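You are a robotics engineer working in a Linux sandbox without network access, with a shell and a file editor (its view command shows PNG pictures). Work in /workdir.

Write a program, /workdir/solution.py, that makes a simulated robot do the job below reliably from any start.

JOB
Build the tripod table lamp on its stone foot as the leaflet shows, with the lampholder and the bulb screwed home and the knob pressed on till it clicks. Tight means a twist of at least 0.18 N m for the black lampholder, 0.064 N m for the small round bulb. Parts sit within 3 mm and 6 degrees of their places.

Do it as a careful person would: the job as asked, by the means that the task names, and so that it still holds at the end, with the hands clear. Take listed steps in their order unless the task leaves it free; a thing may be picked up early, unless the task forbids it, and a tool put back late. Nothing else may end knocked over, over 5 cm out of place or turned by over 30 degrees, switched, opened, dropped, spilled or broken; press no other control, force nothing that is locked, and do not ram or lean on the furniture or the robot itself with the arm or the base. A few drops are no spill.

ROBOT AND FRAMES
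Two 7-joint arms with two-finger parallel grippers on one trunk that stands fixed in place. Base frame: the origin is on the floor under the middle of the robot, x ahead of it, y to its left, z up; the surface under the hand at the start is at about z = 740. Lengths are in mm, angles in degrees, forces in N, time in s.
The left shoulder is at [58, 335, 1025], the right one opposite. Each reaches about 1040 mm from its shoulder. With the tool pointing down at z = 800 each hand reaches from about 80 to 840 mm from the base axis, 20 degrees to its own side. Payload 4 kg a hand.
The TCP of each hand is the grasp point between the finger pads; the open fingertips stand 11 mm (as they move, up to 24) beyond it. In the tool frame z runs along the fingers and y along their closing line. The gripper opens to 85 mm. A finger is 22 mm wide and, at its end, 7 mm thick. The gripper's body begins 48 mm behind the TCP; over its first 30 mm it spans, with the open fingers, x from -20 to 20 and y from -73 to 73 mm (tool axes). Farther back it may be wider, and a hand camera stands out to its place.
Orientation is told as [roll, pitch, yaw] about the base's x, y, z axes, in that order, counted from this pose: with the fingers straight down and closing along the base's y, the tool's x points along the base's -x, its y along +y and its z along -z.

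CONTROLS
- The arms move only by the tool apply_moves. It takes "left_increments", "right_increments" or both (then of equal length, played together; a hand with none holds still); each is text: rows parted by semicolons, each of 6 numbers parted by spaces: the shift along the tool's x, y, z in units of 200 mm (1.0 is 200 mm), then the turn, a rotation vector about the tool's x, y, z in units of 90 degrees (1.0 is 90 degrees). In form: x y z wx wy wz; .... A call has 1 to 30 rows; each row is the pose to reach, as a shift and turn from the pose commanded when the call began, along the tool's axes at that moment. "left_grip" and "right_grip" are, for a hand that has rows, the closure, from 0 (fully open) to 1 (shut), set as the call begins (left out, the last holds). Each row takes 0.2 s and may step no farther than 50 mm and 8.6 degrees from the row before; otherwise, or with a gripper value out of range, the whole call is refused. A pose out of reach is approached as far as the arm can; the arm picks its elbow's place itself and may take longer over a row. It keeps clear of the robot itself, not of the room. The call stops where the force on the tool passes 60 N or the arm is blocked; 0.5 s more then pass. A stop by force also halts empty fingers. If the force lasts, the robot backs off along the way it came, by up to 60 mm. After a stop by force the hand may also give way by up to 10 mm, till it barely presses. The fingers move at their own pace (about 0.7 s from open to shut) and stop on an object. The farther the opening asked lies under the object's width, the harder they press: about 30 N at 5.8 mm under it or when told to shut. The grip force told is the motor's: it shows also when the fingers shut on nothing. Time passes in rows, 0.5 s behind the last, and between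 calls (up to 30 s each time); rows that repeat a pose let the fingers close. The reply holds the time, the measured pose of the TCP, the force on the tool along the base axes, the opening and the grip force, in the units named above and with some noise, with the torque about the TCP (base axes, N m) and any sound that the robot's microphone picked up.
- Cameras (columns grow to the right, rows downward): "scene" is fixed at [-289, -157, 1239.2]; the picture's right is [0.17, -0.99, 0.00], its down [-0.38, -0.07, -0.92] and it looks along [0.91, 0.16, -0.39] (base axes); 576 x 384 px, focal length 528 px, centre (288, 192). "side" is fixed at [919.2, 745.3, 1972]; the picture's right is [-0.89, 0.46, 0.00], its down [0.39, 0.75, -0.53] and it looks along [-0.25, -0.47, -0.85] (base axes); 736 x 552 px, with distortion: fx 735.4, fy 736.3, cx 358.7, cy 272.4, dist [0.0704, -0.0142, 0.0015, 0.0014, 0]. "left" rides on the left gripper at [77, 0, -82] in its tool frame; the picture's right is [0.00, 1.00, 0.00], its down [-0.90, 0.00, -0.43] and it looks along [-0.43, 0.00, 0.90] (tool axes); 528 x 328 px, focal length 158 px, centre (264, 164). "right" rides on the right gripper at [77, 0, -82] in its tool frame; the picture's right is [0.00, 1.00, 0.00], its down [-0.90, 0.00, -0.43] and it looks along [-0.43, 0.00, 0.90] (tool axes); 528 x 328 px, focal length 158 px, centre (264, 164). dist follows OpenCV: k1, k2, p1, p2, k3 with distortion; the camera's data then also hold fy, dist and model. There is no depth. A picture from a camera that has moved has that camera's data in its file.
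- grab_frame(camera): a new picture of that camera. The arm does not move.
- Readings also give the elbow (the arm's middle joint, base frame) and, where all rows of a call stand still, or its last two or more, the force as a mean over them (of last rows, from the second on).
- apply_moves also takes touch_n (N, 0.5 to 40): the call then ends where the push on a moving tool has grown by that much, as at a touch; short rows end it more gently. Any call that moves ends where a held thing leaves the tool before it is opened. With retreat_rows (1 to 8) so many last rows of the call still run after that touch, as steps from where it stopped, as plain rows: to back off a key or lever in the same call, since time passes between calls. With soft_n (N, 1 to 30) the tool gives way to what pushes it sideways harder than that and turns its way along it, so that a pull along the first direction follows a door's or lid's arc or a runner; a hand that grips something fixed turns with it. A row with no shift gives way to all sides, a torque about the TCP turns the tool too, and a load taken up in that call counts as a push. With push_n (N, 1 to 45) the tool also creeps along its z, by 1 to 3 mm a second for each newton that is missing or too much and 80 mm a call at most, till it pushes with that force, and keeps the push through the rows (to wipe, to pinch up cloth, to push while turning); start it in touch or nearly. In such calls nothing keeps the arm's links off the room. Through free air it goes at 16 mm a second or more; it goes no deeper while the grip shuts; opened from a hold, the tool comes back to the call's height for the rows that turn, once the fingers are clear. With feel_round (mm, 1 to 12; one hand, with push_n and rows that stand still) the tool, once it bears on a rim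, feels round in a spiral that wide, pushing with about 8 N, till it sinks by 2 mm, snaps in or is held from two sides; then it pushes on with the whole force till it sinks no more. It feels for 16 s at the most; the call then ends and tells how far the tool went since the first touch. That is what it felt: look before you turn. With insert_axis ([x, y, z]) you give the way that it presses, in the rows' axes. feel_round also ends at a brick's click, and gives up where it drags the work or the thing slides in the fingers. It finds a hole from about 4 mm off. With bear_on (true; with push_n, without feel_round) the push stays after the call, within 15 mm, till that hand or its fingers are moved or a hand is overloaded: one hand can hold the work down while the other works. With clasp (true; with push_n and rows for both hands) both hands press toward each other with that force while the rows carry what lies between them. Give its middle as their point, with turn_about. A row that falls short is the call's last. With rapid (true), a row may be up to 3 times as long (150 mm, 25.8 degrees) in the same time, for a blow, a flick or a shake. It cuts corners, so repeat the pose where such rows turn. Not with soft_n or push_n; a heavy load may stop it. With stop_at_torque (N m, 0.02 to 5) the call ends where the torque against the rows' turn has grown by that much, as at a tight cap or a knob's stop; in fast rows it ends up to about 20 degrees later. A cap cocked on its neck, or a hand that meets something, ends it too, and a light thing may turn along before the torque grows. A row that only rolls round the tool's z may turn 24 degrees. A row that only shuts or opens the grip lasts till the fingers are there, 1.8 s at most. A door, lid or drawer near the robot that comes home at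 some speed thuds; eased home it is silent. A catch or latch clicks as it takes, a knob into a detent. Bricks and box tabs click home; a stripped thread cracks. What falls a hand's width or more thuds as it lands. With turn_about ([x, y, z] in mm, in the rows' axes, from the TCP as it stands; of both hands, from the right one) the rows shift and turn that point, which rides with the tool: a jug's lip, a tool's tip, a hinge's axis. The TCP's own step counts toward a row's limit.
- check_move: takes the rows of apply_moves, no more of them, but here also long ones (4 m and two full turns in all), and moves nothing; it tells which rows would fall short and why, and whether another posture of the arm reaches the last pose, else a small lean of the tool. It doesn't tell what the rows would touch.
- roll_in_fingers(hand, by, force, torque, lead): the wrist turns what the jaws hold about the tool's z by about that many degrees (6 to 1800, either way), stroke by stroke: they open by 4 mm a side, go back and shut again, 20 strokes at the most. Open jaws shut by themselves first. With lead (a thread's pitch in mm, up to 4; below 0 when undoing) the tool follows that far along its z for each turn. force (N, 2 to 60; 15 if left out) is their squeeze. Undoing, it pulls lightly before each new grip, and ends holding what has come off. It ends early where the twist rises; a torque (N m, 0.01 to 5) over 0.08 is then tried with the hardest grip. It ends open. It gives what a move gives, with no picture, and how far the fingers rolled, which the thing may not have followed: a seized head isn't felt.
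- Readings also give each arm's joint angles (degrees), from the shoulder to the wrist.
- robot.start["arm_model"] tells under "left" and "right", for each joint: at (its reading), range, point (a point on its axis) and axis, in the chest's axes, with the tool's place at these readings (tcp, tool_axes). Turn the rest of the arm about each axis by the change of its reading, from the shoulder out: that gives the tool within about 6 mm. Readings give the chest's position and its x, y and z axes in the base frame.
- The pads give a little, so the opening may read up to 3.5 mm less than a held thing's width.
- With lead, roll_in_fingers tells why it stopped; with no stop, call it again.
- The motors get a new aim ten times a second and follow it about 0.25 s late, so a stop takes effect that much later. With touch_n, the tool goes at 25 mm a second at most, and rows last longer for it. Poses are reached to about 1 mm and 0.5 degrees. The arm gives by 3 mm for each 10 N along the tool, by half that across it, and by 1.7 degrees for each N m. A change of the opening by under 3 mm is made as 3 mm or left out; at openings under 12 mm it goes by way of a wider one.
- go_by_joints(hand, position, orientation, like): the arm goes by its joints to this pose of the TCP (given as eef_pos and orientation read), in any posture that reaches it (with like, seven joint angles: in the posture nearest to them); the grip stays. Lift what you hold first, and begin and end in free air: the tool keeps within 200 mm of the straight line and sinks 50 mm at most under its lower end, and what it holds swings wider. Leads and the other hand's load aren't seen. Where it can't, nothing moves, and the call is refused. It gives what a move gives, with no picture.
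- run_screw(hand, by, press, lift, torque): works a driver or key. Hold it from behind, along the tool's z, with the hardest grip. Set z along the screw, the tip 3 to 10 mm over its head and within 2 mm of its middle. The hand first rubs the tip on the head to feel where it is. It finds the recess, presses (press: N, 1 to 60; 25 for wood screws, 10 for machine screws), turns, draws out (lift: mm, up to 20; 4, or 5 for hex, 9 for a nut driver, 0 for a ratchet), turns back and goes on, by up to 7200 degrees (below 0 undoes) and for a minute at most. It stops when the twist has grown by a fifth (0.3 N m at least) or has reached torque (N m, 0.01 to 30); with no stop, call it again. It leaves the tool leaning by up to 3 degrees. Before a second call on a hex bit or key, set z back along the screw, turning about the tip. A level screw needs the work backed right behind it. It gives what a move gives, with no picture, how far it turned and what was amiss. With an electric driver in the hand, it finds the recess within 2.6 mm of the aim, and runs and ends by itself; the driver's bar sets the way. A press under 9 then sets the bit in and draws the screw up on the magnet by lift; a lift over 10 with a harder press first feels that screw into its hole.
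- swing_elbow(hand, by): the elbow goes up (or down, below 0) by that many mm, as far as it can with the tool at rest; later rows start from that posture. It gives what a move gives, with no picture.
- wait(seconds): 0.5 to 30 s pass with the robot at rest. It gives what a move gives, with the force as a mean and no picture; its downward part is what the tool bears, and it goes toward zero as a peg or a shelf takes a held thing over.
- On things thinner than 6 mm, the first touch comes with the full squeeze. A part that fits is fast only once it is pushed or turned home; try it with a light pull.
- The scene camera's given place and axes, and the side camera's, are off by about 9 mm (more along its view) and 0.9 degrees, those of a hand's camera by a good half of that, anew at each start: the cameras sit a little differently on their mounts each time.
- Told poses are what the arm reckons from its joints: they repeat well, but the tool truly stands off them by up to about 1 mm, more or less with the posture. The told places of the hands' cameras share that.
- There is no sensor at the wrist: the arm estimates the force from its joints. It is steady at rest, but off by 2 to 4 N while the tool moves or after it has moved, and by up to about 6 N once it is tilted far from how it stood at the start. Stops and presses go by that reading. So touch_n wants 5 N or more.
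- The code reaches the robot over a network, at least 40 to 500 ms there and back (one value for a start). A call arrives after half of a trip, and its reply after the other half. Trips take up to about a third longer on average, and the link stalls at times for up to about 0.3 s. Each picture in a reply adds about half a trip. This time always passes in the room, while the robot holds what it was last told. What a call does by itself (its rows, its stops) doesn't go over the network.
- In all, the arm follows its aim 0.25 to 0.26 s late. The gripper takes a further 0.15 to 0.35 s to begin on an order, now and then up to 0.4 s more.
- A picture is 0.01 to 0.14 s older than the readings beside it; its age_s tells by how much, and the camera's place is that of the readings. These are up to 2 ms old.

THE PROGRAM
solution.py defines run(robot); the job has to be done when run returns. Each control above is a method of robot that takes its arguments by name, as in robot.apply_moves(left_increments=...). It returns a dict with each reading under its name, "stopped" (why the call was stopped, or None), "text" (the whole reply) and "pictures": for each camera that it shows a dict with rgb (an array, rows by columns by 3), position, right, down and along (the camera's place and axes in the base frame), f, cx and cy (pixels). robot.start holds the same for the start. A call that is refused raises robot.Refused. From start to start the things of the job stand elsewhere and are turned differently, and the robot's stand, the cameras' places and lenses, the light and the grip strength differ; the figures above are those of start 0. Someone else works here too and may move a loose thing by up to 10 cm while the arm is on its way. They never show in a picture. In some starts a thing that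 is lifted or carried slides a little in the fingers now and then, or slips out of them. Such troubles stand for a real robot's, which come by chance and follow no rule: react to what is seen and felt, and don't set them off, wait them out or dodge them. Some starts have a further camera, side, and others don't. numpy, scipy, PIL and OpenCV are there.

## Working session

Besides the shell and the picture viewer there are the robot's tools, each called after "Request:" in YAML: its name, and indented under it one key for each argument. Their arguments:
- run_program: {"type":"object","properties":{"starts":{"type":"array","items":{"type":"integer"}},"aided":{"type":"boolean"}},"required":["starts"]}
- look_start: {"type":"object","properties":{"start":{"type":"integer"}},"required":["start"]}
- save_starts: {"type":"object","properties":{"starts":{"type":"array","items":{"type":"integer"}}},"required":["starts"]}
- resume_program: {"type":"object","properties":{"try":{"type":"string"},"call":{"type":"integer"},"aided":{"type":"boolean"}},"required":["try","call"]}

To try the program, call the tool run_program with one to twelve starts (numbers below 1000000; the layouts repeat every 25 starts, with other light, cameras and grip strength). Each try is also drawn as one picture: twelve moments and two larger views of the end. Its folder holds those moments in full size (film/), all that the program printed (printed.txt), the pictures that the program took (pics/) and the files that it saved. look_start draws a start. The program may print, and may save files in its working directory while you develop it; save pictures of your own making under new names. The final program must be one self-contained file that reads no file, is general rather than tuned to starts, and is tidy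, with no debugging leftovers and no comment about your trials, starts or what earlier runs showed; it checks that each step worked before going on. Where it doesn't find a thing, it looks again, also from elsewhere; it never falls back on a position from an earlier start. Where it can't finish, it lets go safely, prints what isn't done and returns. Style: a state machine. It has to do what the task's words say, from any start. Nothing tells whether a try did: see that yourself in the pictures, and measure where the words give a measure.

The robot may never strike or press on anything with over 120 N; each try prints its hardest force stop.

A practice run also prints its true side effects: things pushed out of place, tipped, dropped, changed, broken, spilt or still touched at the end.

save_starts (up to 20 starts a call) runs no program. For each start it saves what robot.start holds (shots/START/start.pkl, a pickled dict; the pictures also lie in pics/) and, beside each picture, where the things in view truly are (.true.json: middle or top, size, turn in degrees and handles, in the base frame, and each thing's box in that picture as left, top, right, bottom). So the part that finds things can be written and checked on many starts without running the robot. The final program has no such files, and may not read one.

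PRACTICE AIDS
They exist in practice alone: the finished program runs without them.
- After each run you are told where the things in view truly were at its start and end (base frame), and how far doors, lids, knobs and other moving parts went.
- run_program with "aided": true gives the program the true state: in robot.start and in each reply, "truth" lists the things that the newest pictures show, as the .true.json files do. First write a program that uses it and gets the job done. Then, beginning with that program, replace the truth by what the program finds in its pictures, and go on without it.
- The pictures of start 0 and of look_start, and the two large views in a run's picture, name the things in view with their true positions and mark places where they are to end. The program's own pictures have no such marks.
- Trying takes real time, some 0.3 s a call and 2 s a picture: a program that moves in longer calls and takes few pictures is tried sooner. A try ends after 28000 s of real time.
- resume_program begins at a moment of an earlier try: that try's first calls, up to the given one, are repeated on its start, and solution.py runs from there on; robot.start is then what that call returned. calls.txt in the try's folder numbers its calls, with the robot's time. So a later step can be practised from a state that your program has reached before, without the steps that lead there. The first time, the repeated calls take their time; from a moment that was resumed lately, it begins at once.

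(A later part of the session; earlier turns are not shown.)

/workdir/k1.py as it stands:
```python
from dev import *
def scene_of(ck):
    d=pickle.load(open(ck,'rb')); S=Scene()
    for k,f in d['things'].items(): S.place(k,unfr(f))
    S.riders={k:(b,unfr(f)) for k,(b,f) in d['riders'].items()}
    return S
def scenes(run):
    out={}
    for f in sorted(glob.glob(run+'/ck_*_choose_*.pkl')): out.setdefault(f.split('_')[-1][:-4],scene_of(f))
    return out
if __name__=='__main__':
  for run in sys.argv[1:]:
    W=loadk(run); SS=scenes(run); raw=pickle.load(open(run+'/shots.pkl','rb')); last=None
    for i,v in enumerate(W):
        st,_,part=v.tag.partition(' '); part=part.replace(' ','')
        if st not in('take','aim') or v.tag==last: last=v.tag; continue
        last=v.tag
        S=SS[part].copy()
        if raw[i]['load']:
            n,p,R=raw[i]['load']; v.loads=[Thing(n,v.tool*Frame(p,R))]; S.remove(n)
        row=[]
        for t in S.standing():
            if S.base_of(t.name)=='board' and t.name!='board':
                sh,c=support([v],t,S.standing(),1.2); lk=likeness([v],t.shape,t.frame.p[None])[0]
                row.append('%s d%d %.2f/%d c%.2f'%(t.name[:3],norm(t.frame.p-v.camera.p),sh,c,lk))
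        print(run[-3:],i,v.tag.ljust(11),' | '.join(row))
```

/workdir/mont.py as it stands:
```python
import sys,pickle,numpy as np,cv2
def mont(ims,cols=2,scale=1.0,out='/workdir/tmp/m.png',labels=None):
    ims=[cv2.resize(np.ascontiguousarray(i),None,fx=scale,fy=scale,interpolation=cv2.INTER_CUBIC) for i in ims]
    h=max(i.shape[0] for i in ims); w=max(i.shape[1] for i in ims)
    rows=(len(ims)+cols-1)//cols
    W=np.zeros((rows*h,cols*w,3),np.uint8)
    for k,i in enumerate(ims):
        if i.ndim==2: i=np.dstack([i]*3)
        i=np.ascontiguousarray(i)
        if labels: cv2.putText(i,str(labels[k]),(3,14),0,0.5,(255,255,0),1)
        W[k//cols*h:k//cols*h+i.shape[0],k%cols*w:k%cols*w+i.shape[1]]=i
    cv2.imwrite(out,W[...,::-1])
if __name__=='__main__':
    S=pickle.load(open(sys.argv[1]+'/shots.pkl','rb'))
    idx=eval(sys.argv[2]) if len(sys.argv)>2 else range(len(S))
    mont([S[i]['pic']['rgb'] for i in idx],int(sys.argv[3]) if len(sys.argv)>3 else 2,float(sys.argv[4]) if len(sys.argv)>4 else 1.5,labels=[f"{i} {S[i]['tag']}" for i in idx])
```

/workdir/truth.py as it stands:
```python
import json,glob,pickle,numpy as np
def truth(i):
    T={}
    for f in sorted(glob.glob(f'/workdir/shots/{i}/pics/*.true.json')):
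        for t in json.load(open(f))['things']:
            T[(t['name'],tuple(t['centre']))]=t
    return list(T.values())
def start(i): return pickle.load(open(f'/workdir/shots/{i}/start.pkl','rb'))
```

```bash
cd /workdir && cat src/g_bench.py src/h_fitting.py
```

```text
# ---------------------------------------------------------------- getting about and finding things

# Where to look for the foot: the hand, and the bearing and distance from its shoulder.
OVERVIEWS = ((0, -25, 600), (0, 15, 480), (1, 20, 600), (1, -20, 520), (0, 55, 480), (1, 50, 480))
# What is looked for, and how: the spacing of the places and the turns that are tried, and the least match of colours and edges.
SEARCHES = {"foot": (8, (0,), 1.1), "leaflet": (10, range(0, 360, 5), 1.3), "shade": (6, (0,), 1.0),
            "board": (6, range(0, 360, 8), 0.85), "rack": (6, range(0, 360, 8), 1.25),
            "tube": (4, (0,), 1.2), "cup": (5, (0,), 1.2), "collar": (5, (0,), 1.25)}
KIT_SPREAD, MOVE_SPREAD = 480, 150
CONFIRMED = 0.55


class Moved(Trouble):
    """A thing is not where it was last seen."""

    def __init__(self, name):
        super().__init__("the %s is not where it was" % name)
        self.name = name


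def freedom(name, turning=30.0):
    return 30, 30, 0, 0, 0, turning if name in ("foot", "leaflet", "shade", *TRAYS) else 0


class Bench:
    """The two hands and the scene they work in."""

    def __init__(self, robot):
        self.robot, self.scene = robot, Scene()
        self.hands = [Hand(robot, "left"), Hand(robot, "right")]
        self.busy, self.doubts = list(self.hands), []

    def nearest(self, point):
        return min(self.hands, key=lambda hand: norm(hand.shoulder - point))

    def cross(self, hand, goal):
        """Goes over everything to the lowest free place above the goal."""
        heights, skin = Heights(self.scene.cloud(), self.scene.unseen_top), hand.skin
        start, end = hand.aim, hand.unwound(goal)
        for _ in range(3):
            start, end = (hand.within_reach(heights.above(pose, skin)) for pose in (start, end))
        route = find_route(hand, start, end, skin, heights)
        if route is None:
            raise Trouble("the %s hand has no free way" % hand.side)
        rise, crossing, descent, roomy = route
        for stretch, step in (([start] + rise, 20), (crossing, 45 if roomy else 20), (descent, 20)):
            if stretch and (len(stretch) > 1 or norm(stretch[0].p - hand.aim.p) > 1):
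                sinking = stretch[-1].p[2] < min(hand.aim.p[2], hand.aloft(stretch[-1]).p[2]) - 10
                guard = {"touch_n": 15} if sinking else {}
                hand.sweep(thinned(hand.aim, stretch, step, step / 5.5), step=step, turn_step=step / 5.5, **guard)

    def park(self, hand):
        self.cross(hand, hand.parked())
        hand.go_by_joints(hand.aim, PLAIN_POSTURE)

    def travel(self, hand, goal):
        for other in self.busy:
            if other is not hand:
                self.park(other)
        self.busy = [hand]
        self.cross(hand, goal)

    def approach(self, hand, goal):
        self.travel(hand, goal)
        if norm(goal.p - hand.aim.p) > 1:
            hand.move(goal, step=8, touch_n=10)

    def look_at(self, hand, point, twist, height, tilt=25):
        """A picture from this height above a point of the table, or from as near to that as is free and in reach."""
        azimuth = bearing(point - hand.shoulder) + twist
        eye = np.array([point[0], point[1], TABLE_Z + height])
        pose = Pose(eye - tool_axes(azimuth, tilt) @ CAMERA_MOUNT.p, azimuth, tilt)
        self.travel(hand, hand.within_reach(hand.unwound(pose), 8))
        return hand.look()

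    def look_round(self, hand, point, height=430):
        views = [self.look_at(hand, point, twist, height) for twist in (-75, 0, 75)]
        if not hand.mount.known:
            seat_camera(views)
        return views

    def find(self, name, views, centre, half):
        """Looks for a thing in these pictures, round a place; tells whether they show it."""
        scene = self.scene
        thing = scene.group(name) if name in scene.things else joined(name, Frame(), TRAYS.get(name, {}))
        others, with_legs = scene.standing(thing.members), name == "foot" and thing.members & set(RACK_SLOTS)
        spacing, turns, least = (6, range(-56, 57, 8), 1.0) if with_legs else SEARCHES.get(name, (3, (0,), 1.3))
        small = name in BOARD_SLOTS
        places = np.vstack([area(centre, half, spacing, TABLE_Z + z) for z in (0, BOARD_TOP)[:1 + small]])
        places = Heights(scene.cloud(thing.members), margin=5).free(places)
        found = []
        for frame in scan(views, thing.shape, places, yaws(thing.frame.yaw + np.array(turns)), 8 if small else 3):
            candidate = thing.at(frame)
            if name in MARKS and not with_legs:
                fit(views, {candidate: ON_TABLE}, (4, 3), others)
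                turn_by_marks(views, candidate, *MARKS[name])
            fit(views, {candidate: freedom(name)}, (4, 3, 2), others)
            colours = likeness(views, thing.shape, candidate.frame.p[None], candidate.frame.R)[0]
            found.append((colours + support(views, candidate, others, 1.5)[0], candidate.frame))
        quality, frame = max(found, key=lambda entry: entry[0])
        log("find", name, frame.p, frame.yaw, np.array([q for q, _ in found]))  #dbg
        if quality > least:
            fresh = name not in scene.things
            scene.place(name, frame)
            if frame.p[2] > TABLE_Z + 2:
                scene.seat(name, "board", scene["board"].frame.inverse() * frame)
            for rider, slot in TRAYS.get(name, {}).items() if fresh else ():
                scene.seat(rider, name, slot)
        return quality > least

    def find_foot(self):
        """Finds the foot; gives the hand that has looked at it and its pictures."""
        for index, way, distance in OVERVIEWS:
            spot = self.hands[index].shoulder + heading(way) * distance
            views = [self.look_at(self.hands[index], spot, 0, 445)]
            guess = scan(views, SHAPES["foot"], area(spot, 450, 8, TABLE_Z), [EYE], 1)[0].p
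            log("overview", guess, likeness(views, SHAPES["foot"], guess[None]))  #dbg
            if likeness(views, SHAPES["foot"], guess[None])[0] > 0.45:
                hand = self.nearest(guess)
                views = self.look_round(hand, guess)
                if self.find("foot", views, guess, MOVE_SPREAD):
                    return hand, views
        raise Trouble("the foot is nowhere to be seen")

    def survey(self):
        """Finds all things of the job."""
        self.busy = [hand for hand in self.busy if not hand.straighten()]
        hand, views = self.find_foot()
        centre, seen = self.scene["foot"].frame.p, list(views)
        spots = [centre + heading(bearing(centre) + way) * 260 for way in (90, 180, -90, 0)]
        while True:
            missing = [name for name in SEARCHES if name not in self.scene.things and not self.find(name, seen, centre, KIT_SPREAD)]
            if not missing:
                break
            if not spots:
                raise Trouble("not to be seen: the " + ", the ".join(missing))
            seen = views + self.look_round(self.nearest(spots[0]), spots.pop(0), 400)
        self.scene.unseen_top = TABLE_Z
        views = self.calibrate(hand, views)
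        for twist in (60, -60, 120, -120):
            views.append(self.look_at(hand, self.scene["foot"].frame.p, twist, 260))
            self.confirm(views[-1:], "foot", 5)
            if turn_by_shaft(views[6:], self.scene["foot"]):
                return
        raise Trouble("the knob's shaft is not to be seen")

    def calibrate(self, hand, views=None):
        """Fits the camera's mount to pictures of the things from far and near; gives these pictures."""
        scene = self.scene
        hand.set_opening(FULL_OPENING)
        views = views or self.look_round(hand, scene["foot"].frame.p, 400)
        views += [self.look_at(hand, scene["board"].frame.p, twist, 200, 10) for twist in (70, -70, 0)]
        views.append(self.look_at(hand, scene["foot"].frame.p, 0, 260))
        seat_camera(views)
        groups = scene.groups(["leaflet"])
        for reaches in ((4, 3, 2), (2, 1.5, 1.5)):
            fit(views, {group: freedom(group.name) for group in groups}, reaches, scene.standing(), mounts=[hand.mount])
        for group in groups:
            log("cal", group.name, group.frame.p, group.frame.yaw, *support(views, group, scene.standing()))  #dbg
            if support(views, group, scene.standing())[0] > CONFIRMED:
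                scene.place(group.name, group.frame)
        log("mount", hand.side, hand.mount.offset)  #dbg
        hand.mount.fitted = True
        return views

    def search(self, hand, name):
        """Looks for a thing that is no longer where it was: from above that place, then from round about."""
        centre, height = self.scene[name].frame.p, 260 if name in BOARD_SLOTS else 380
        for shift in [0 * UP] + [heading(way) * 130 for way in (0, 120, 240)]:
            if self.find(name, self.look_round(hand, centre + shift, height), centre, MOVE_SPREAD + norm(shift)):
                return
        raise Trouble("the %s is nowhere to be seen" % name)

    def confirm(self, views, name, turning=2.0):
        """Fits a thing, and what it stands with, to these pictures. The newest of them must show it."""
        scene = self.scene
        group, others = scene.group(scene.base_of(name)), scene.standing()
        before = group.frame
        fit(views, {group: freedom(group.name, turning)}, (4, 3, 2, 1.5), others)
        share, count = support(views[-1:], group, others)
        log("confirm", group.name, group.frame.p - before.p, wrap(group.frame.yaw - before.yaw), share, count)  #dbg
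        if share < CONFIRMED and count >= 15:
            raise Moved(group.name)
        scene.place(group.name, group.frame)
        if name != group.name:
            thing, play = scene[name].at(scene[name].frame), 0.3 if name in RACK_SLOTS else 2.0
            fit(views, {thing: (play, play, 0, 0, 0, 0)}, (2, 1.5, 1.5), others)
            share, count = support(views[-1:], thing, others)
            log("confirm", name, thing.frame.p - scene[name].frame.p, share, count)  #dbg
            if share < 0.35 and count >= 10:
                raise Moved(name)
            scene.seat(name, group.name, group.frame.inverse() * thing.frame)

    def mind_neighbours(self, view, name):
        """Checks that the things round this one are still where they were."""
        scene = self.scene
        singles = [scene[rider] for rider in scene.slots("board")]
        for thing in scene.groups(["leaflet"]) + singles:
            if norm(thing.frame.p - scene[name].frame.p) < 300 and self.doubts.count(thing.name) < 3:
                share, count = support([view], thing, scene.standing(), 2.0)
                if share < 0.35 and count >= 15:
                    log("neighbour", thing.name, share, count)  #dbg
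                    self.doubts.append(thing.name)
                    raise Moved(thing.name)


# ---------------------------------------------------------------- fitting the parts

KNOB_HEIGHT = 16.0
TIGHT = "the twist at the wrist rose"


def spiral(rings, pitch=0.95):
    """Offsets to try round an aim, the nearest first and from side to side."""
    offsets = [0 * UP]
    for ring in range(1, rings + 1):
        ways = [60 * (sixth + (step + ring / 2) / ring) for step in range(ring) for sixth in (0, 3, 1, 4, 2, 5)]
        offsets += [heading(way) * pitch * ring for way in ways]
    return offsets


class Fitter(Bench):
    """Takes the parts and puts them together."""

    def take(self, name, part, plan):
        hand = plan.hand

        def grasp():
            return levelled(spun(self.scene[name].frame, plan.spin) * plan.grip)
        hand.set_opening(part.wide)
        self.travel(hand, hand.aloft(grasp()))
        views = [hand.look()]
        self.confirm(views, name)
        self.mind_neighbours(views[0], name)
        self.approach(hand, grasp().shifted(UP * 25))
        views.append(hand.look())
        self.confirm(views, name)
        hand.move(grasp().shifted(UP * 20))
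        hand.move(grasp(), step=4, touch_n=8)
        hand.grasp(self.scene[name].at(spun(self.scene[name].frame, plan.spin)), part.width)
        self.scene.remove(name)

    def shift_foot(self, plan):
        """Carries the bare foot to its site, just clear of the table."""
        hand, site = plan.hand, plan.path[-1]
        self.take("foot", FOOT, plan)
        hand.rise(10, step=3)
        hand.move(hand.pose_for(site.shifted(UP * 10)), step=8, turn_step=3)
        hand.lower(hand.pose_for(site.shifted(-UP * 2)), force=12, step=1)
        self.scene.place("foot", standing(*hand.carried.p[:2], TABLE_Z, hand.carried.yaw - plan.spin))
        self.let_go(hand, FOOT.wide)
        self.confirm([self.look_at(hand, site.p, twist, 300) for twist in (-50, 50)], "foot", 10)

    def let_go(self, hand, opening, rise=45):
        hand.release(opening)
        hand.rise(rise)

    def aim(self, plan):
        """Brings the part over its place, and takes a fresh bearing on the lamp."""
        hand = plan.hand

        def hover():
            return hand.pose_for(self.scene["foot"].frame * plan.path[-1])
        self.travel(hand, hand.aloft(hover().shifted(-heading(hover().azimuth) * 60)))
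        views = [hand.look()]
        hand.track_load(views[-1])
        self.confirm(views, "foot")
        self.mind_neighbours(views[0], "foot")
        self.approach(hand, hover())
        views.append(hand.look())
        hand.track_load(views[-1])
        self.confirm(views, "foot")

    def probe(self, hand, mouth, depth):
        """Comes down on the mouth, free of the arm's own small errors, and goes on till it touches; gives the level then."""
        bias = 0 * UP
        for above in (10, 6, 3):
            goal = mouth.shifted(UP * above)
            hand.move(hand.pose_for(goal).shifted(bias), step=3)
            bias = bias + goal.p - hand.carried.p
        for down, step in ((min(depth, 7), 1.0), (depth - 9, 3.0), (depth, 1.5)):
            goal = hand.pose_for(mouth.shifted(bias - UP * down))
            if goal.p[2] < hand.aim.p[2] - 0.5 and hand.lower(goal, step=step):
                break
        return hand.level

    def insert(self, name, plan, rings):
        """Feels the part into its place, trying round the aim where it meets a rim."""
        hand, part, foot = plan.hand, PARTS[name], self.scene["foot"].frame
        seat = foot * plan.path[0]
        mouth = seat.shifted(UP * (part.mouth - part.seat))
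        hand.move(*[hand.pose_for(foot * frame) for frame in plan.path[:0:-1]])
        hand.move(hand.pose_for(mouth.shifted(UP * 14)), step=5, touch_n=7)
        deep_enough = part.rest + 2.5
        if part.mouth - part.rest < 6:
            rim = self.probe(hand, mouth.shifted(heading(hand.aim.azimuth) * 4.5), 6)
            log("rim", rim)  #dbg
            deep_enough = (rim + rim - part.mouth + part.rest) / 2
            hand.rise(8, step=3)
        for offset in spiral(rings):
            level = self.probe(hand, mouth.shifted(offset), part.mouth - part.rest + 5)
            log("try", name, offset[:2], "level %.1f" % level, "off", mouth.into(hand.carried.p)[:2], "F", hand.force)  #dbg
            if level < deep_enough:
                return
            hand.move(hand.aim.shifted(UP * (part.mouth + 12 - level)), step=4)
        raise Trouble("the %s does not go in" % name)

    def leave(self, name, plan):
        """Lets go of a part that is in its place, and draws the hand clear."""
        hand, part = plan.hand, PARTS[name]
        self.scene.seat(name, "foot", plan.path[0])
        if part is LEG:
            hand.release(17)
            out = self.scene[name].frame.R[:, 0]
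            hand.move(hand.aim.shifted(out * 4 + UP * 12), hand.aim.shifted(out * 10 + UP * 45), step=8)
        else:
            self.let_go(hand, part.wide, 30)

    def press_knob(self, hand):
        """Presses the knob with the edge of the shut fingers till it clicks."""
        hand.set_opening(0)
        edge = hand.aim.R @ (2 - PAD_HALF, 0, finger_tip(0))
        on_top = Pose(self.scene["knob"].frame.p + UP * KNOB_HEIGHT - edge, hand.aim.azimuth, hand.aim.tilt)
        for step in (1.5, 3.0, 4.5):
            hand.move(on_top.shifted(UP * 14), on_top.shifted(UP * 5), step=5)
            hand.lower(on_top.shifted(-UP * 25), force=38, step=step)
            note(hand, "pressed")  #dbg
            hand.move(on_top.shifted(UP * 25), step=8)
            if hand.clicked:
                return
        raise Trouble("the knob does not click")

    def screw(self, name, plan):
        """Turns a part that sits on its thread till it is tight."""
        hand, part, (lead, torque) = plan.hand, PARTS[name], THREADS[name]
        expected, rolled = 360 * (part.rest - part.seat) / lead, 0.0
        self.scene.seat(name, "foot", plan.path[0])
        hand.load, tight = None, False
        while not tight and rolled < 2 * expected:
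            hand.reply = self.robot.roll_in_fingers(hand=hand.side, by=720, force=20, torque=torque, lead=lead)
            rolled += max(1.0, float(re.search(r"fingers rolled: (-?[\d.]+)", hand.reply["text"]).group(1)))
            tight = TIGHT in (hand.reply["stopped"] or "")
            log("rolled", rolled, hand.reply["stopped"], hand.tool.p)  #dbg
        hand.aim = hand.measured()
        self.let_go(hand, max(part.wide, hand.opening))
        hand.reset_aim()
        if not tight or rolled < 0.5 * expected:
            raise Trouble("the %s has not been screwed home" % name)

    def check(self, name, hand):
        """Looks whether the part stands in its place on the lamp."""
        scene = self.scene
        self.travel(hand, hand.aloft(hand.aim))
        views = [hand.look()]
        self.confirm(views, "foot", 6 if name in THREADS else 2)
        thing = scene[name].at(scene[name].frame)
        fit(views, {thing: (1, 1, 3, 2, 2, 2)}, (3, 2, 1.5), scene.standing())
        share, count = support(views, thing, scene.standing())
        off = scene[name].frame.inverse() * thing.frame
        log("check", name, off.p, turn_of(off.R), share, count)  #dbg
```

```bash
cd /workdir && cat src/i_job.py hooks.py l2.py l3.py x7.py; ls runs; ls runs/023*| head -30
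```

```text
# ---------------------------------------------------------------- the job

ATTEMPTS = 6


class Job:
    """The state machine. Each state is a method that gives the next one; a Trouble leads to `recover`."""

    def __init__(self, robot):
        self.robot, self.fitter = robot, Fitter(robot)
        self.to_do = list(PARTS)
        self.plan = self.trouble = self.origin = None
        self.surveyed = self.sited = False
        self.failures = 0

    def run(self):
        state = self.survey
        while state:
            TAG[0] = state.__name__ + " " + (self.to_do or [""])[0]  #dbg
            checkpoint(self, state)  #dbg
            try:
                state = state()
            except (Trouble, self.robot.Refused) as trouble:
                log("TROUBLE", trouble)  #dbg
                self.trouble, self.failures = trouble, self.failures + 1
                state = None if state == self.give_up else self.recover if self.failures < ATTEMPTS else self.give_up

    @property
    def scene(self):
        return self.fitter.scene

    @property
    def name(self):
        return self.to_do[0]

    def ready(self, hand):
        """Tells whether the hand's camera was calibrated already, and sees to it if not."""
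        was_fitted = hand.mount.fitted
        if not was_fitted:
            self.fitter.calibrate(hand)
        return was_fitted

    def survey(self):
        self.fitter.survey()
        self.surveyed, self.failures = True, 0
        return self.site

    def site(self):
        """Brings the foot to where every step can be done, unless it stands there."""
        site, foot = choose_site(self.scene, self.fitter.hands), self.scene["foot"].frame
        if site is None:
            raise Trouble("there is no place to build the lamp")
        if norm(site.p - foot.p) > 1 or abs(wrap(site.yaw - foot.yaw)) > 1:
            self.plan = plan_shift(self.scene, site, self.fitter.hands)
            self.ready(self.plan.hand)
            self.fitter.shift_foot(self.plan)
        self.sited, self.failures = True, 0
        return self.choose

    def choose(self):
        self.plan = plan_part(self.scene, self.name, self.fitter.hands)
        if self.plan is None:
            raise Trouble("no grip on the %s is in reach and clear" % self.name)
        log("=====", self.name, self.plan.hand.side, levelled(self.plan.grip).tilt, levelled(self.plan.grip).azimuth, self.plan.worth)  #dbg
        return self.take if self.ready(self.plan.hand) else self.choose

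    def take(self):
        self.origin = spun(self.scene[self.name].frame, self.plan.spin)
        self.fitter.take(self.name, PARTS[self.name], self.plan)
        self.plan.hand.rise(30, step=6)
        return self.aim

    def aim(self):
        self.fitter.aim(self.plan)
        return self.insert

    def insert(self):
        self.plan.hand.clicked = False
        self.fitter.insert(self.name, self.plan, 2 if self.failures < 1 else 3)
        return self.fasten

    def fasten(self):
        if self.name in THREADS:
            self.fitter.screw(self.name, self.plan)
        else:
            self.fitter.leave(self.name, self.plan)
        if self.name == "knob":
            self.fitter.press_knob(self.plan.hand)
        return self.check

    def check(self):
        self.fitter.check(self.name, self.plan.hand)
        self.to_do.pop(0)
        self.failures = 0
        return self.choose if self.to_do else self.finish

    def recover(self):
        """Gets clear, looks again for what has moved, and takes the work up where it stands."""
        hand = (self.fitter.busy or self.fitter.hands)[0]
        hand.rest(1.0)
        hand.look()  #dbg
        if not self.surveyed:
            return self.survey
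        if hand.load and hand.opening < hand.held_at - 4:
            dropped(self, hand)  #dbg
            return self.give_up
        if not hand.load:
            hand.set_opening(max(hand.opening, PARTS[self.name].wide))
        if "fell short" in str(self.trouble) or "blocked" in str(self.trouble):
            hand.reset_aim()
            hand.straighten()
        else:
            hand.rise(30)
        if isinstance(self.trouble, Moved):
            self.fitter.search(hand, self.trouble.name)
        if not self.sited:
            return self.site
        if hand.load:
            way = plan_put(self.scene, self.name, hand, hand.hold.inverse())
            if way is None:
                return self.give_up
            self.plan.path = way[1]
            return self.aim
        return self.check if self.scene.base_of(self.name) == "foot" else self.choose

    def finish(self):
        for hand in self.fitter.busy:
            self.fitter.cross(hand, hand.parked())
        print("The lamp is built.")

    def give_up(self):
        print("Not done: %s (%s)." % (", ".join(self.to_do), self.trouble))
        for hand in self.fitter.busy:
            self.fitter.cross(hand, hand.parked())


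def run(robot):
    Job(robot).run()
import pickle,time,builtins,os,sys,traceback
np.set_printoptions(precision=2,suppress=True,linewidth=170)
SHOTS=[]; T0=time.time(); TAG=['']
def log(*a):
    builtins.print('[%d|%d]'%(time.time()-T0,len(SHOTS)),*[('%.2f'%x if isinstance(x,float) else x) for x in a],file=open('log.txt','a'))
def keep(hand,picture):
    SHOTS.append(dict(tag=TAG[0],cam=hand.side,pic=picture,last={k:v for k,v in hand.reply.items() if k not in('pictures','text','truth')},mount=hand.mount.offset.copy(),load=hand.load and (hand.load.name,hand.hold.p,hand.hold.R),known=hand.mount.known))
def dump():
    pickle.dump(SHOTS,open('shots.pkl','wb'))
def note(hand,what=''):
    r=hand.reply; snd=[l for l in r['text'].splitlines() if 'sound' in l.lower() or 'heard' in l.lower()]
    log(what,hand.side,'p',hand.tool.p,'d',hand.tool.p-hand.aim.p,'F',hand.force,'op',hand.opening,'g',hand.read('gripper_force'),'stop',r['stopped'],snd,'J',np.round(hand.read('joint angles')).astype(int),'ease %.0f tw %.0f'%(hand.ease(hand.aim),hand.twist(hand.aim)))
class Traced:
    def __init__(s,robot): s.robot=robot; s.start=robot.start; s.Refused=robot.Refused; s.n=0
    def __getattr__(s,name):
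        f=getattr(s.robot,name)
        def call(**k):
            r=f(**k); s.n+=1
            if name=='grab_frame': txt='#%d'%len(SHOTS)
            else:
                h=k.get('hand') or ('left' if 'left_increments' in k else 'right' if 'right_increments' in k else None)
                a={x:(('%d rows -> '%(y.count(';')+1))+str(np.array([float(q) for q in y.split(';')[-1].split()])*[200,200,200,90,90,90]) if x.endswith('increments') else y) for x,y in k.items()}
                extra=[l for l in r['text'].splitlines() if not l.startswith(('left_','right_','chest','t: ','left joints allow','right joints allow'))]
                txt='%s'%a
                if h and h+'_eef_pos' in r: txt+='\n      => t%s p%s o%s F%s T%s op%s J%s'%(r['t'],r[h+'_eef_pos'],r[h+'_orientation'],r[h+'_wrist_force'],r[h+'_torque'],r[h+'_opening'],np.round(r[h+'_joint angles']).astype(int))
                if extra: txt+='\n      !! '+' | '.join(extra)
            builtins.print(s.n,name,txt,file=open('trace.txt','a'))
            return r
        return call

def start_no():
    try: return int(os.getcwd().split('start')[-1])
    except Exception: return 0

def fr(f): return None if f is None else (f.p,f.R)
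def unfr(f): return None if f is None else Frame(*f)
def checkpoint(J,state):
    B=J.fitter; name=state.__name__
    if name not in('site','choose','insert','fasten','recover'): return
    P=J.plan
    d=dict(n=B.robot.n,state=name,things={k:fr(t.frame) for k,t in B.scene.things.items()},riders={k:(b,fr(f)) for k,(b,f) in B.scene.riders.items()},top=B.scene.unseen_top,
       hands=[dict(aim=(h.aim.p,h.aim.azimuth,h.aim.tilt),mount=(h.mount.offset,h.mount.known,h.mount.fitted),load=h.load and h.load.name,hold=fr(h.hold),first=fr(h.first_hold),seen=h.first_seen and (fr(h.first_seen[0]),)+tuple(h.first_seen[1:]),held_at=h.held_at) for h in B.hands],busy=[h.side for h in B.busy],
       plan=P and (P.worth,P.hand.side,fr(P.grip),P.spin,[fr(f) for f in P.path]),origin=fr(J.origin),trouble=J.trouble and (type(J.trouble).__name__,str(J.trouble),getattr(J.trouble,'name',None)),
       plain={k:v for k,v in J.__dict__.items() if isinstance(v,(bool,int,float,str,list,set))})
    fn='ck_%03d_%s_%s.pkl'%(B.robot.n,name,(J.to_do or [''])[0].replace(' ',''))
    pickle.dump(d,open(fn,'wb'))
    if name in('choose','recover'): dump()
def restore(J,d):
    B=J.fitter; B.scene.unseen_top=d['top']
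    for k,f in d['things'].items(): B.scene.place(k,unfr(f))
    B.scene.riders={k:(b,unfr(f)) for k,(b,f) in d['riders'].items()}
    for h,s in zip(B.hands,d['hands']):
        h.aim=Pose(*s['aim']); h.mount.offset,h.mount.known,h.mount.fitted=s['mount']; h.load=s['load'] and Thing(s['load'],Frame()); h.hold=unfr(s['hold']); h.first_hold=unfr(s['first']); h.first_seen=s['seen'] and (unfr(s['seen'][0]),)+tuple(s['seen'][1:]); h.held_at=s['held_at']
    B.busy=[h for h in B.hands if h.side in d['busy']]; B.robot.n=d['n']; J.__dict__.update(d['plain']); J.origin=unfr(d['origin'])
    if d['plan']: w,side,g,sp,path=d['plan']; J.plan=Plan(w,next(h for h in B.hands if h.side==side),unfr(g),sp,[unfr(f) for f in path])
    if d['trouble']: c,m,n=d['trouble']; J.trouble=Moved(n) if c=='Moved' else globals().get(c,Trouble)(m)
    for h in B.hands: h.rest()
    return getattr(J,d['state'])
def dropped(J,hand):
    c=hand.tool.p.copy(); name=hand.load.name; hand.load=None; log('DROPPED',name,c,hand.reply['text'][-300:])
    hand.set_opening(85); hand.rise(30); J.fitter.look_round(hand,c,380)
def run(robot):
    J=Job(Traced(robot))
    if CK:
        first=restore(J,CK); J.survey=first
    try: J.run()
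    except Exception: log(traceback.format_exc())
    log('END',J.to_do); dump()
from dev import *
def carries(run):
    W=loadk(run); raw=pickle.load(open(run+'/shots.pkl','rb')); out=[]
    for i,(v,s) in enumerate(zip(W,raw)):
        v.true=s.get('true'); v.i=i
        if s['load']:
            n,p,R=s['load']; v.hold=Frame(p,R); v.loads=[Thing(n,v.tool*v.hold)]; v.name=n
            if v.tag.startswith('take'): out.append([v])
            elif out: out[-1].append(v)
    return out
if __name__=='__main__':
    ims=[];L=[]
    for run,name,ks in (('108','bead',(0,3,4)),('108','knob',(0,2,9)),('112','cover',(0,5,10)),('117','cup',(0,4,9)),('103','sleeve',(0,2,3)),('117','collar',(0,2,3)),('117','holder',(0,2,3)),('103','bulb',(0,2,3))):
        c=[c for c in carries('runs/023_start'+run) if c[0].name==name][0]
        for k in ks:
            v=c[k]; u=c[0].project(c[0].loads[0].frame.p+UP*8)[0].astype(int); ims.append(v.rgb[u[1]-52:u[1]+52,u[0]-52:u[0]+52]); L.append('%s %s %d'%(run,name,k))
    mont(ims,6,3,labels=L)
from l2 import *
from k1 import scene_of
ims=[]
for run in ('022_start108','022_start109','022_start100'):
    c=[c for c in carries('runs/'+run) if c[0].name=='tube'][0]
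    S=scene_of(sorted(glob.glob('runs/%s/ck_*_insert_tube.pkl'%run))[0])
    for v in c[:3]:
        t=v.loads[0].at(v.loads[0].frame); f0=t.frame
        fit([v],{t:(3,3,1,3,3,0)},(3,2,1.5,1.5),axes=turn((0,0,bearing(v.tool.R[:,1])+90)))
        ax=turn((0,0,bearing(v.tool.R[:,1])+90))
        print(run,v.i,'bottom',(t.frame.p-f0.p)@ax,'top',(t.frame.out(UP*92)-f0.out(UP*92))@ax,support([v],t))
    for v in c[1:3]:
      for n in ('cup','bulb','cover'):
        t=S[n].at(S[n].frame); L=v.loads; v.loads=[]
        fit([v],{t:(3,3,0,0,0,0)},(2,1.5,1.5),S.standing()+(L if v is c[1] else [])); print('   ',v.i,n,(t.frame.p-S[n].frame.p)@ax,support([v],t,S.standing()))
        v.loads=L
    v=c[2]; L=v.loads; v.loads=[]; ims.append(overlay(v,[L[0],S['cup'],S['bulb']],6,around=L[0].frame.p,half=50))
mont(ims,3,1)
NAMES={'knob':'knob','collar':'collar','bead':'bead','sleeve':'neck sleeve','cup':'cup','holder':'lampholder','cover':'cover','bulb':'bulb','tube':'tube','shade':'lampshade','leg':'lamp leg'}
class Tr2(Traced):
    def __getattr__(s,name):
        f=Traced.__getattr__(s,name)
        def call(**k):
            r=f(**k)
            if name=='grab_frame': s.truth=r.get('truth')
            return r
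        return call
def true_of(R,name,near):
    T=R.truth
    if isinstance(T,dict): T=T.get('things',T)
    c=[t for t in T if NAMES[name.split()[0]] in t['name']]
    return min(c,key=lambda t:norm(np.array(t['centre'])-near)) if c else None
def run(robot):
    R=Tr2(robot); J=Job(R); B=J.fitter
    try:
        TAG[0]='survey'; B.survey(); checkpoint(J,J.choose)
        order=['knob','collar','bead','sleeve','cup','holder','cover','bulb','tube','shade','leg 1','leg 3']
        k=start_no()%len(order); order=order[k:]+order[:k]
        for name in order:
          try:
            TAG[0]='take '+name
            plan=plan_part(B.scene,name,B.hands)
            if not plan: log('no plan',name); continue
            h=plan.hand; J.ready(h); part=PARTS[name]; org=spun(B.scene[name].frame,plan.spin); rider=B.scene.riders.get(name); f0=B.scene[name].frame
            log('=====',name,h.side,levelled(plan.grip).tilt,levelled(plan.grip).azimuth)
            B.take(name,part,plan); g=h.aim; TAG[0]='wave '+name
            def tell():
                t=true_of(R,name,h.tool.p); SHOTS[-1]['true']=t
                if t:
                    c=h.carried.out(h.load.shape.cloud); mid=h.carried.out((h.load.shape.cloud.min(0)+h.load.shape.cloud.max(0))/2)
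                    d=np.array(t['centre'])-mid
                    log('true t%.0f'%h.reply['t'],'fwd/side/up',np.array([d@heading(h.aim.azimuth),d@heading(h.aim.azimuth+90),d[2]]),'tilt',t['tilt'],'yaw %.0f'%wrap(t['yaw']-h.carried.yaw),'op',h.opening)
                else: log('true none')
            tell(); h.rise(30,step=6); h.look(); tell()
            for i in range(8):
                c=B.scene['foot'].frame.p if i%2==0 else g.p
                goal=h.within_reach(h.unwound(Pose(np.r_[c[:2],g.p[2]],g.azimuth+(i%3-1)*20,g.tilt)),5)
                B.travel(h,h.aloft(goal).shifted(UP*(30*(i%3)))); h.look(); tell()
            B.approach(h,g.shifted(UP*30)); h.look(); tell(); h.lower(g.shifted(-UP*3),step=2)
            B.let_go(h,part.wide)
            if rider: B.scene.seat(name,*rider)
            else: B.scene.place(name,f0)
          except Dropped as e:
            log('DROPPED',name,h.tool.p,h.reply['text'][-200:]); TAG[0]='dropped '+name; c=h.tool.p.copy(); h.load=None
            h.set_opening(85); h.rise(30); B.look_round(h,c,380); log(true_of(R,name,c))
          except Trouble as e:
            log('TROUBLE',e); h.load=None; h.set_opening(part.wide); h.rise(40)
            if isinstance(e,Moved):
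                try: B.search(h,e.name)
                except Trouble as e: log(e)
          dump()
    except Exception: log(traceback.format_exc())
    dump()
003_start7
004_start0
005_start0
006_start2
007_start3
007_start4
008_start14
008_start15
008_start17
008_start21
008_start24
009_start9
010_start9
011_start9
012_start9
013_start34
013_start59
013_start9
014_start34
014_start59
014_start9
015_start3
015_start9
016_start3
016_start9
017_start9
018_start9
019_start9
020_start103
020_start108
020_start109
020_start117
021_start1
021_start117
021_start23
022_start100
022_start103
022_start108
022_start109
022_start112
022_start117
023_start103
023_start108
023_start112
023_start117
runs/023_start103:
calls.txt
ck_046_choose_knob.pkl
film
film.png
log.txt
pics
printed.txt
shots.pkl
solution.py
trace.txt

runs/023_start108:
calls.txt
ck_046_choose_knob.pkl
film
film.png
log.txt
pics
printed.txt
shots.pkl
solution.py
trace.txt

runs/023_start112:
calls.txt
ck_062_choose_knob.pkl
film
film.png
log.txt
```

```bash
cd /workdir && cat dev.py l1.py k1.py; python3 l1.py | head -70; cat runs/023_start108/log.txt | sed -n 20,50p
```

```text
import pickle,glob,time,sys,os,json
src=''.join(open(f).read() for f in sorted(glob.glob('/workdir/src/*.py')))
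exec(compile(src,'all','exec'))
from mont import mont
from truth import truth,start
np.set_printoptions(precision=2,suppress=True,linewidth=160)
def toolof(r,h): return Frame(r[h+'_eef_pos'],Rotation.from_euler('xyz',r[h+'_orientation'],degrees=True).as_matrix()@np.diag([-1.,1,-1]))
def camtool(p):
    u,_,vt=np.linalg.svd(np.array([p['right'],p['down'],p['along']]).T)
    return Frame(p['position'],u@vt)*CAMERA_MOUNT.inverse()
def load(run,M=None,usecam=False):
    M=M or {'left':Mount(),'right':Mount()}; W=[]
    for s in pickle.load(open(run+'/shots.pkl','rb')):
        h=s['cam']
        if 'last' in s: v=View(s['pic'],M[h],camtool(s['pic']) if usecam else toolof(s['last'],h),s['last'][h+'_opening'])
        else: v=View(s['pic'],M[h],camtool(s['pic']),s['opening'])
        v.rgb=s['pic']['rgb']; v.side=h; W.append(v)
    return W,M
def overlay(v,things,sc=3,box=None,others=(),around=None,half=70):
    im=cv2.resize(np.clip(v.image,0,255).astype(np.uint8),None,fx=sc,fy=sc,interpolation=cv2.INTER_CUBIC)
    for t in things:
        P,n,s,g,_=v.edges(t,1.5,others)
        for u,a,b in zip((v.project(P)[0]+.5)*sc-.5,s,g):
            cv2.circle(im,(int(round(u[0])),int(round(u[1]))),1,(0,255,0) if abs(a)<1 and b>6 else (255,0,255),-1)
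    if around is not None:
        u=np.clip(v.project(np.array(around,float))[0],half,v.size-half).astype(int); box=(u[0]-half,u[1]-half,u[0]+half,u[1]+half)
    if box: im=im[box[1]*sc:box[3]*sc,box[0]*sc:box[2]*sc]
    return im
def cal0():
    offs,things=pickle.load(open('/workdir/tmp/cal0.pkl','rb'))
    W,M=load('/workdir/runs/005_start0')
    for h in M: M[h].offset=offs[h]; M[h].known=True
    return W,M,[Thing(n,Frame(p,R)) for n,p,R in things]
def rect(v,frame,xs,zs,res=0.2):
    x,z=np.meshgrid(np.arange(xs[0],xs[1],res),np.arange(zs[1],zs[0],-res))
    P=frame.out(np.stack([x,0*x,z],-1)); u,d=v.project(P); u=u.astype(np.float32)
    return cv2.remap(v.rgb,u[...,0],u[...,1],cv2.INTER_CUBIC)
def loadk(run):
    W=[]
    for s in pickle.load(open(run+'/shots.pkl','rb')):
        h=s['cam']; m=Mount(); m.offset=s['mount']; m.known=s['known']
        v=View(s['pic'],m,toolof(s['last'],h),s['last'][h+'_opening']); v.rgb=s['pic']['rgb']; v.side=h; v.tag=s['tag']; v.last=s['last']; W.append(v)
    return W
exec(open('/workdir/hooks.py').read())
def log(*a): print(*[('%.2f'%x if isinstance(x,float) else x) for x in a])
def keep(*a): pass
def residuals(pairs,others,reach=1.5,label=''):
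    """pairs: (view, thing). Per edge primitive: offset outward (horizontal) and up, in mm."""
    sh=pairs[0][1].shape
    for k,e in enumerate(sh.edges):
        A=[];b=[];w=[];P=[]
        for v,t in pairs:
            s1=copy.copy(sh); s1.edges=[e]; t1=Thing(t.name,t.frame,s1)
            pts,n,shift,g,_=v.edges(t1,reach,[o for o in others if o.name!=t.name]+[t])
            if not len(pts): continue
            allp,_,out,_,_=s1.outline(t.frame.into(v.camera.p)); loc=t.frame.into(pts)
            o=out[np.linalg.norm(loc[:,None]-allp[None],axis=2).argmin(1)]*[1,1,0]; o=unit(o)@t.frame.R.T
            pull,_=v.pulls(pts,n); A.append(np.c_[(pull*o).sum(1),pull@t.frame.R[:,2]]); b.append(shift); w.append(np.clip((g-4)/12,0,1)); P.append(loc)
        if not A: continue
        A=np.vstack(A);b=np.concatenate(b);w=np.concatenate(w);P=np.vstack(P); x=np.zeros(2)
        for _ in range(8):
            r=w/(1+((b-A@x)/.3)**2); H=A.T@(A*r[:,None])+np.eye(2)*.05; x=np.linalg.solve(H,A.T@(r*b))
        print('%s %2d n=%4d w=%.2f at r=%.1f z=%.1f  d_out=%.2f d_z=%.2f +-%s mad=%.2f'%(label,k,len(b),w.mean(),np.hypot(P[:,0],P[:,1]).mean(),P[:,2].mean(),x[0],x[1],np.sqrt(np.diag(np.linalg.inv(H)))*.3,np.median(abs(b-A@x)[w>.3]) if (w>.3).any() else -1))
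import sys,re
for r in sys.argv[1:]:
    print('####',r); last=None; line=''
    for l in open('runs/%s/log.txt'%r):
        m=re.match(r'\[\d+\|(\d+)\] (.*)',l)
        if not m: continue
        n,t=m.groups()
        if t.startswith('====='): print(line); line=t[6:]+' #'+n+':'; last=None
        elif t.startswith('true t'):
            v=[float(x) for x in re.search(r'\[(.*)\]',t).group(1).split()]; tl=re.search(r'tilt (\d+)',t).group(1)
            s='%.0f,%.0f,%.0f/%s'%(*v,tl); line+=' '+s.replace('-0,','0,').replace('-0/','0/')
        elif t.startswith(('TROUBLE','DROP','{','true none','neighbour','no plan','None')): line+=' <<'+t[:150]+'>>'
    print(line)
from dev import *
def scene_of(ck):
    d=pickle.load(open(ck,'rb')); S=Scene()
    for k,f in d['things'].items(): S.place(k,unfr(f))
    S.riders={k:(b,unfr(f)) for k,(b,f) in d['riders'].items()}
    return S
def scenes(run):
    out={}
    for f in sorted(glob.glob(run+'/ck_*_choose_*.pkl')): out.setdefault(f.split('_')[-1][:-4],scene_of(f))
    return out
if __name__=='__main__':
  for run in sys.argv[1:]:
    W=loadk(run); SS=scenes(run); raw=pickle.load(open(run+'/shots.pkl','rb')); last=None
    for i,v in enumerate(W):
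        st,_,part=v.tag.partition(' '); part=part.replace(' ','')
        if st not in('take','aim') or v.tag==last: last=v.tag; continue
        last=v.tag
        S=SS[part].copy()
        if raw[i]['load']:
            n,p,R=raw[i]['load']; v.loads=[Thing(n,v.tool*Frame(p,R))]; S.remove(n)
        row=[]
        for t in S.standing():
            if S.base_of(t.name)=='board' and t.name!='board':
                sh,c=support([v],t,S.standing(),1.2); lk=likeness([v],t.shape,t.frame.p[None])[0]
                row.append('%s d%d %.2f/%d c%.2f'%(t.name[:3],norm(t.frame.p-v.camera.p),sh,c,lk))
        print(run[-3:],i,v.tag.ljust(11),' | '.join(row))
[80|9] ===== knob right 25.00 0.00
[84|10] confirm board [-0.07  0.51  0.  ] -0.00 0.94 218
[84|10] confirm knob [-0.05  0.29  0.  ] 1.00 17
[89|11] confirm board [-0.16 -0.48  0.  ] 0.04 0.87 176
[89|11] confirm knob [0.31 0.08 0.  ] 1.00 17
[95|12] grasp knob op 21.70 y -0.22 seen [-0.32 -0.09  0.85] [ 0.01  0.19 -0.  ] 0.60
[95|12] true t146 fwd/side/up [-0.05 -1.17  0.9 ] tilt 0 yaw 104 op 21.70
[98|13] true t149 fwd/side/up [-0.5  -1.22  0.5 ] tilt 0 yaw 104 op 21.70
[104|14] true t156 fwd/side/up [-0.72 -0.82  0.83] tilt 2 yaw 105 op 21.70
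[110|15] true t161 fwd/side/up [-0.2  -1.03  0.91] tilt 2 yaw 105 op 21.70
[114|16] true t166 fwd/side/up [-0.68 -0.23  1.31] tilt 2 yaw 104 op 21.70
[119|17] true t171 fwd/side/up [-0.26 -1.03  0.52] tilt 2 yaw 105 op 21.70
[125|18] true t177 fwd/side/up [-1.16 -0.85  1.12] tilt 2 yaw 104 op 21.70
[129|19] true t182 fwd/side/up [-0.62 -1.12  0.62] tilt 2 yaw 105 op 21.70
[135|20] true t188 fwd/side/up [-0.84 -0.84  1.2 ] tilt 2 yaw 105 op 21.70
[140|21] true t193 fwd/side/up [-0.54 -0.8   0.41] tilt 4 yaw 104 op 21.70
[150|22] true t203 fwd/side/up [-0.01 -1.11  0.31] tilt 4 yaw 104 op 21.70
[156|22] ===== collar right 25.00 0.00
[160|23] confirm collar [-0.09 -0.    0.  ] 0.00 1.00 44
[165|24] confirm collar [ 0.08 -0.11  0.  ] 0.00 1.00 44
[170|25] grasp collar op 40.70 y -0.75 seen [-1.89 -0.01  1.54] [-0.01 -3.26 -0.  ] 1.00
[170|25] true t235 fwd/side/up [-0.17 -0.96  0.1 ] tilt 0 yaw -123 op 40.70
[173|26] true t238 fwd/side/up [-0.07 -1.06  0.6 ] tilt 0 yaw -123 op 40.70
[180|27] true t244 fwd/side/up [-0.4  -0.76  0.21] tilt 0 yaw -123 op 40.70
[186|28] true t249 fwd/side/up [-0.14 -1.24  0.21] tilt 0 yaw -124 op 40.70
[191|29] true t253 fwd/side/up [-0.27 -0.28 -0.39] tilt 0 yaw -124 op 40.70
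[197|30] true t258 fwd/side/up [ 0.55 -0.73  0.11] tilt 0 yaw -123 op 40.70
[202|31] true t263 fwd/side/up [-0.34 -1.19 -0.49] tilt 0 yaw -123 op 40.70
[207|32] true t269 fwd/side/up [ 0.29 -0.59 -0.58] tilt 0 yaw -123 op 40.70
[213|33] true t274 fwd/side/up [-0.2  -1.04 -0.2 ] tilt 0 yaw -123 op 40.70
[219|34] true t279 fwd/side/up [ 0.13 -1.05  0.5 ] tilt 0 yaw -123 op 40.70
```

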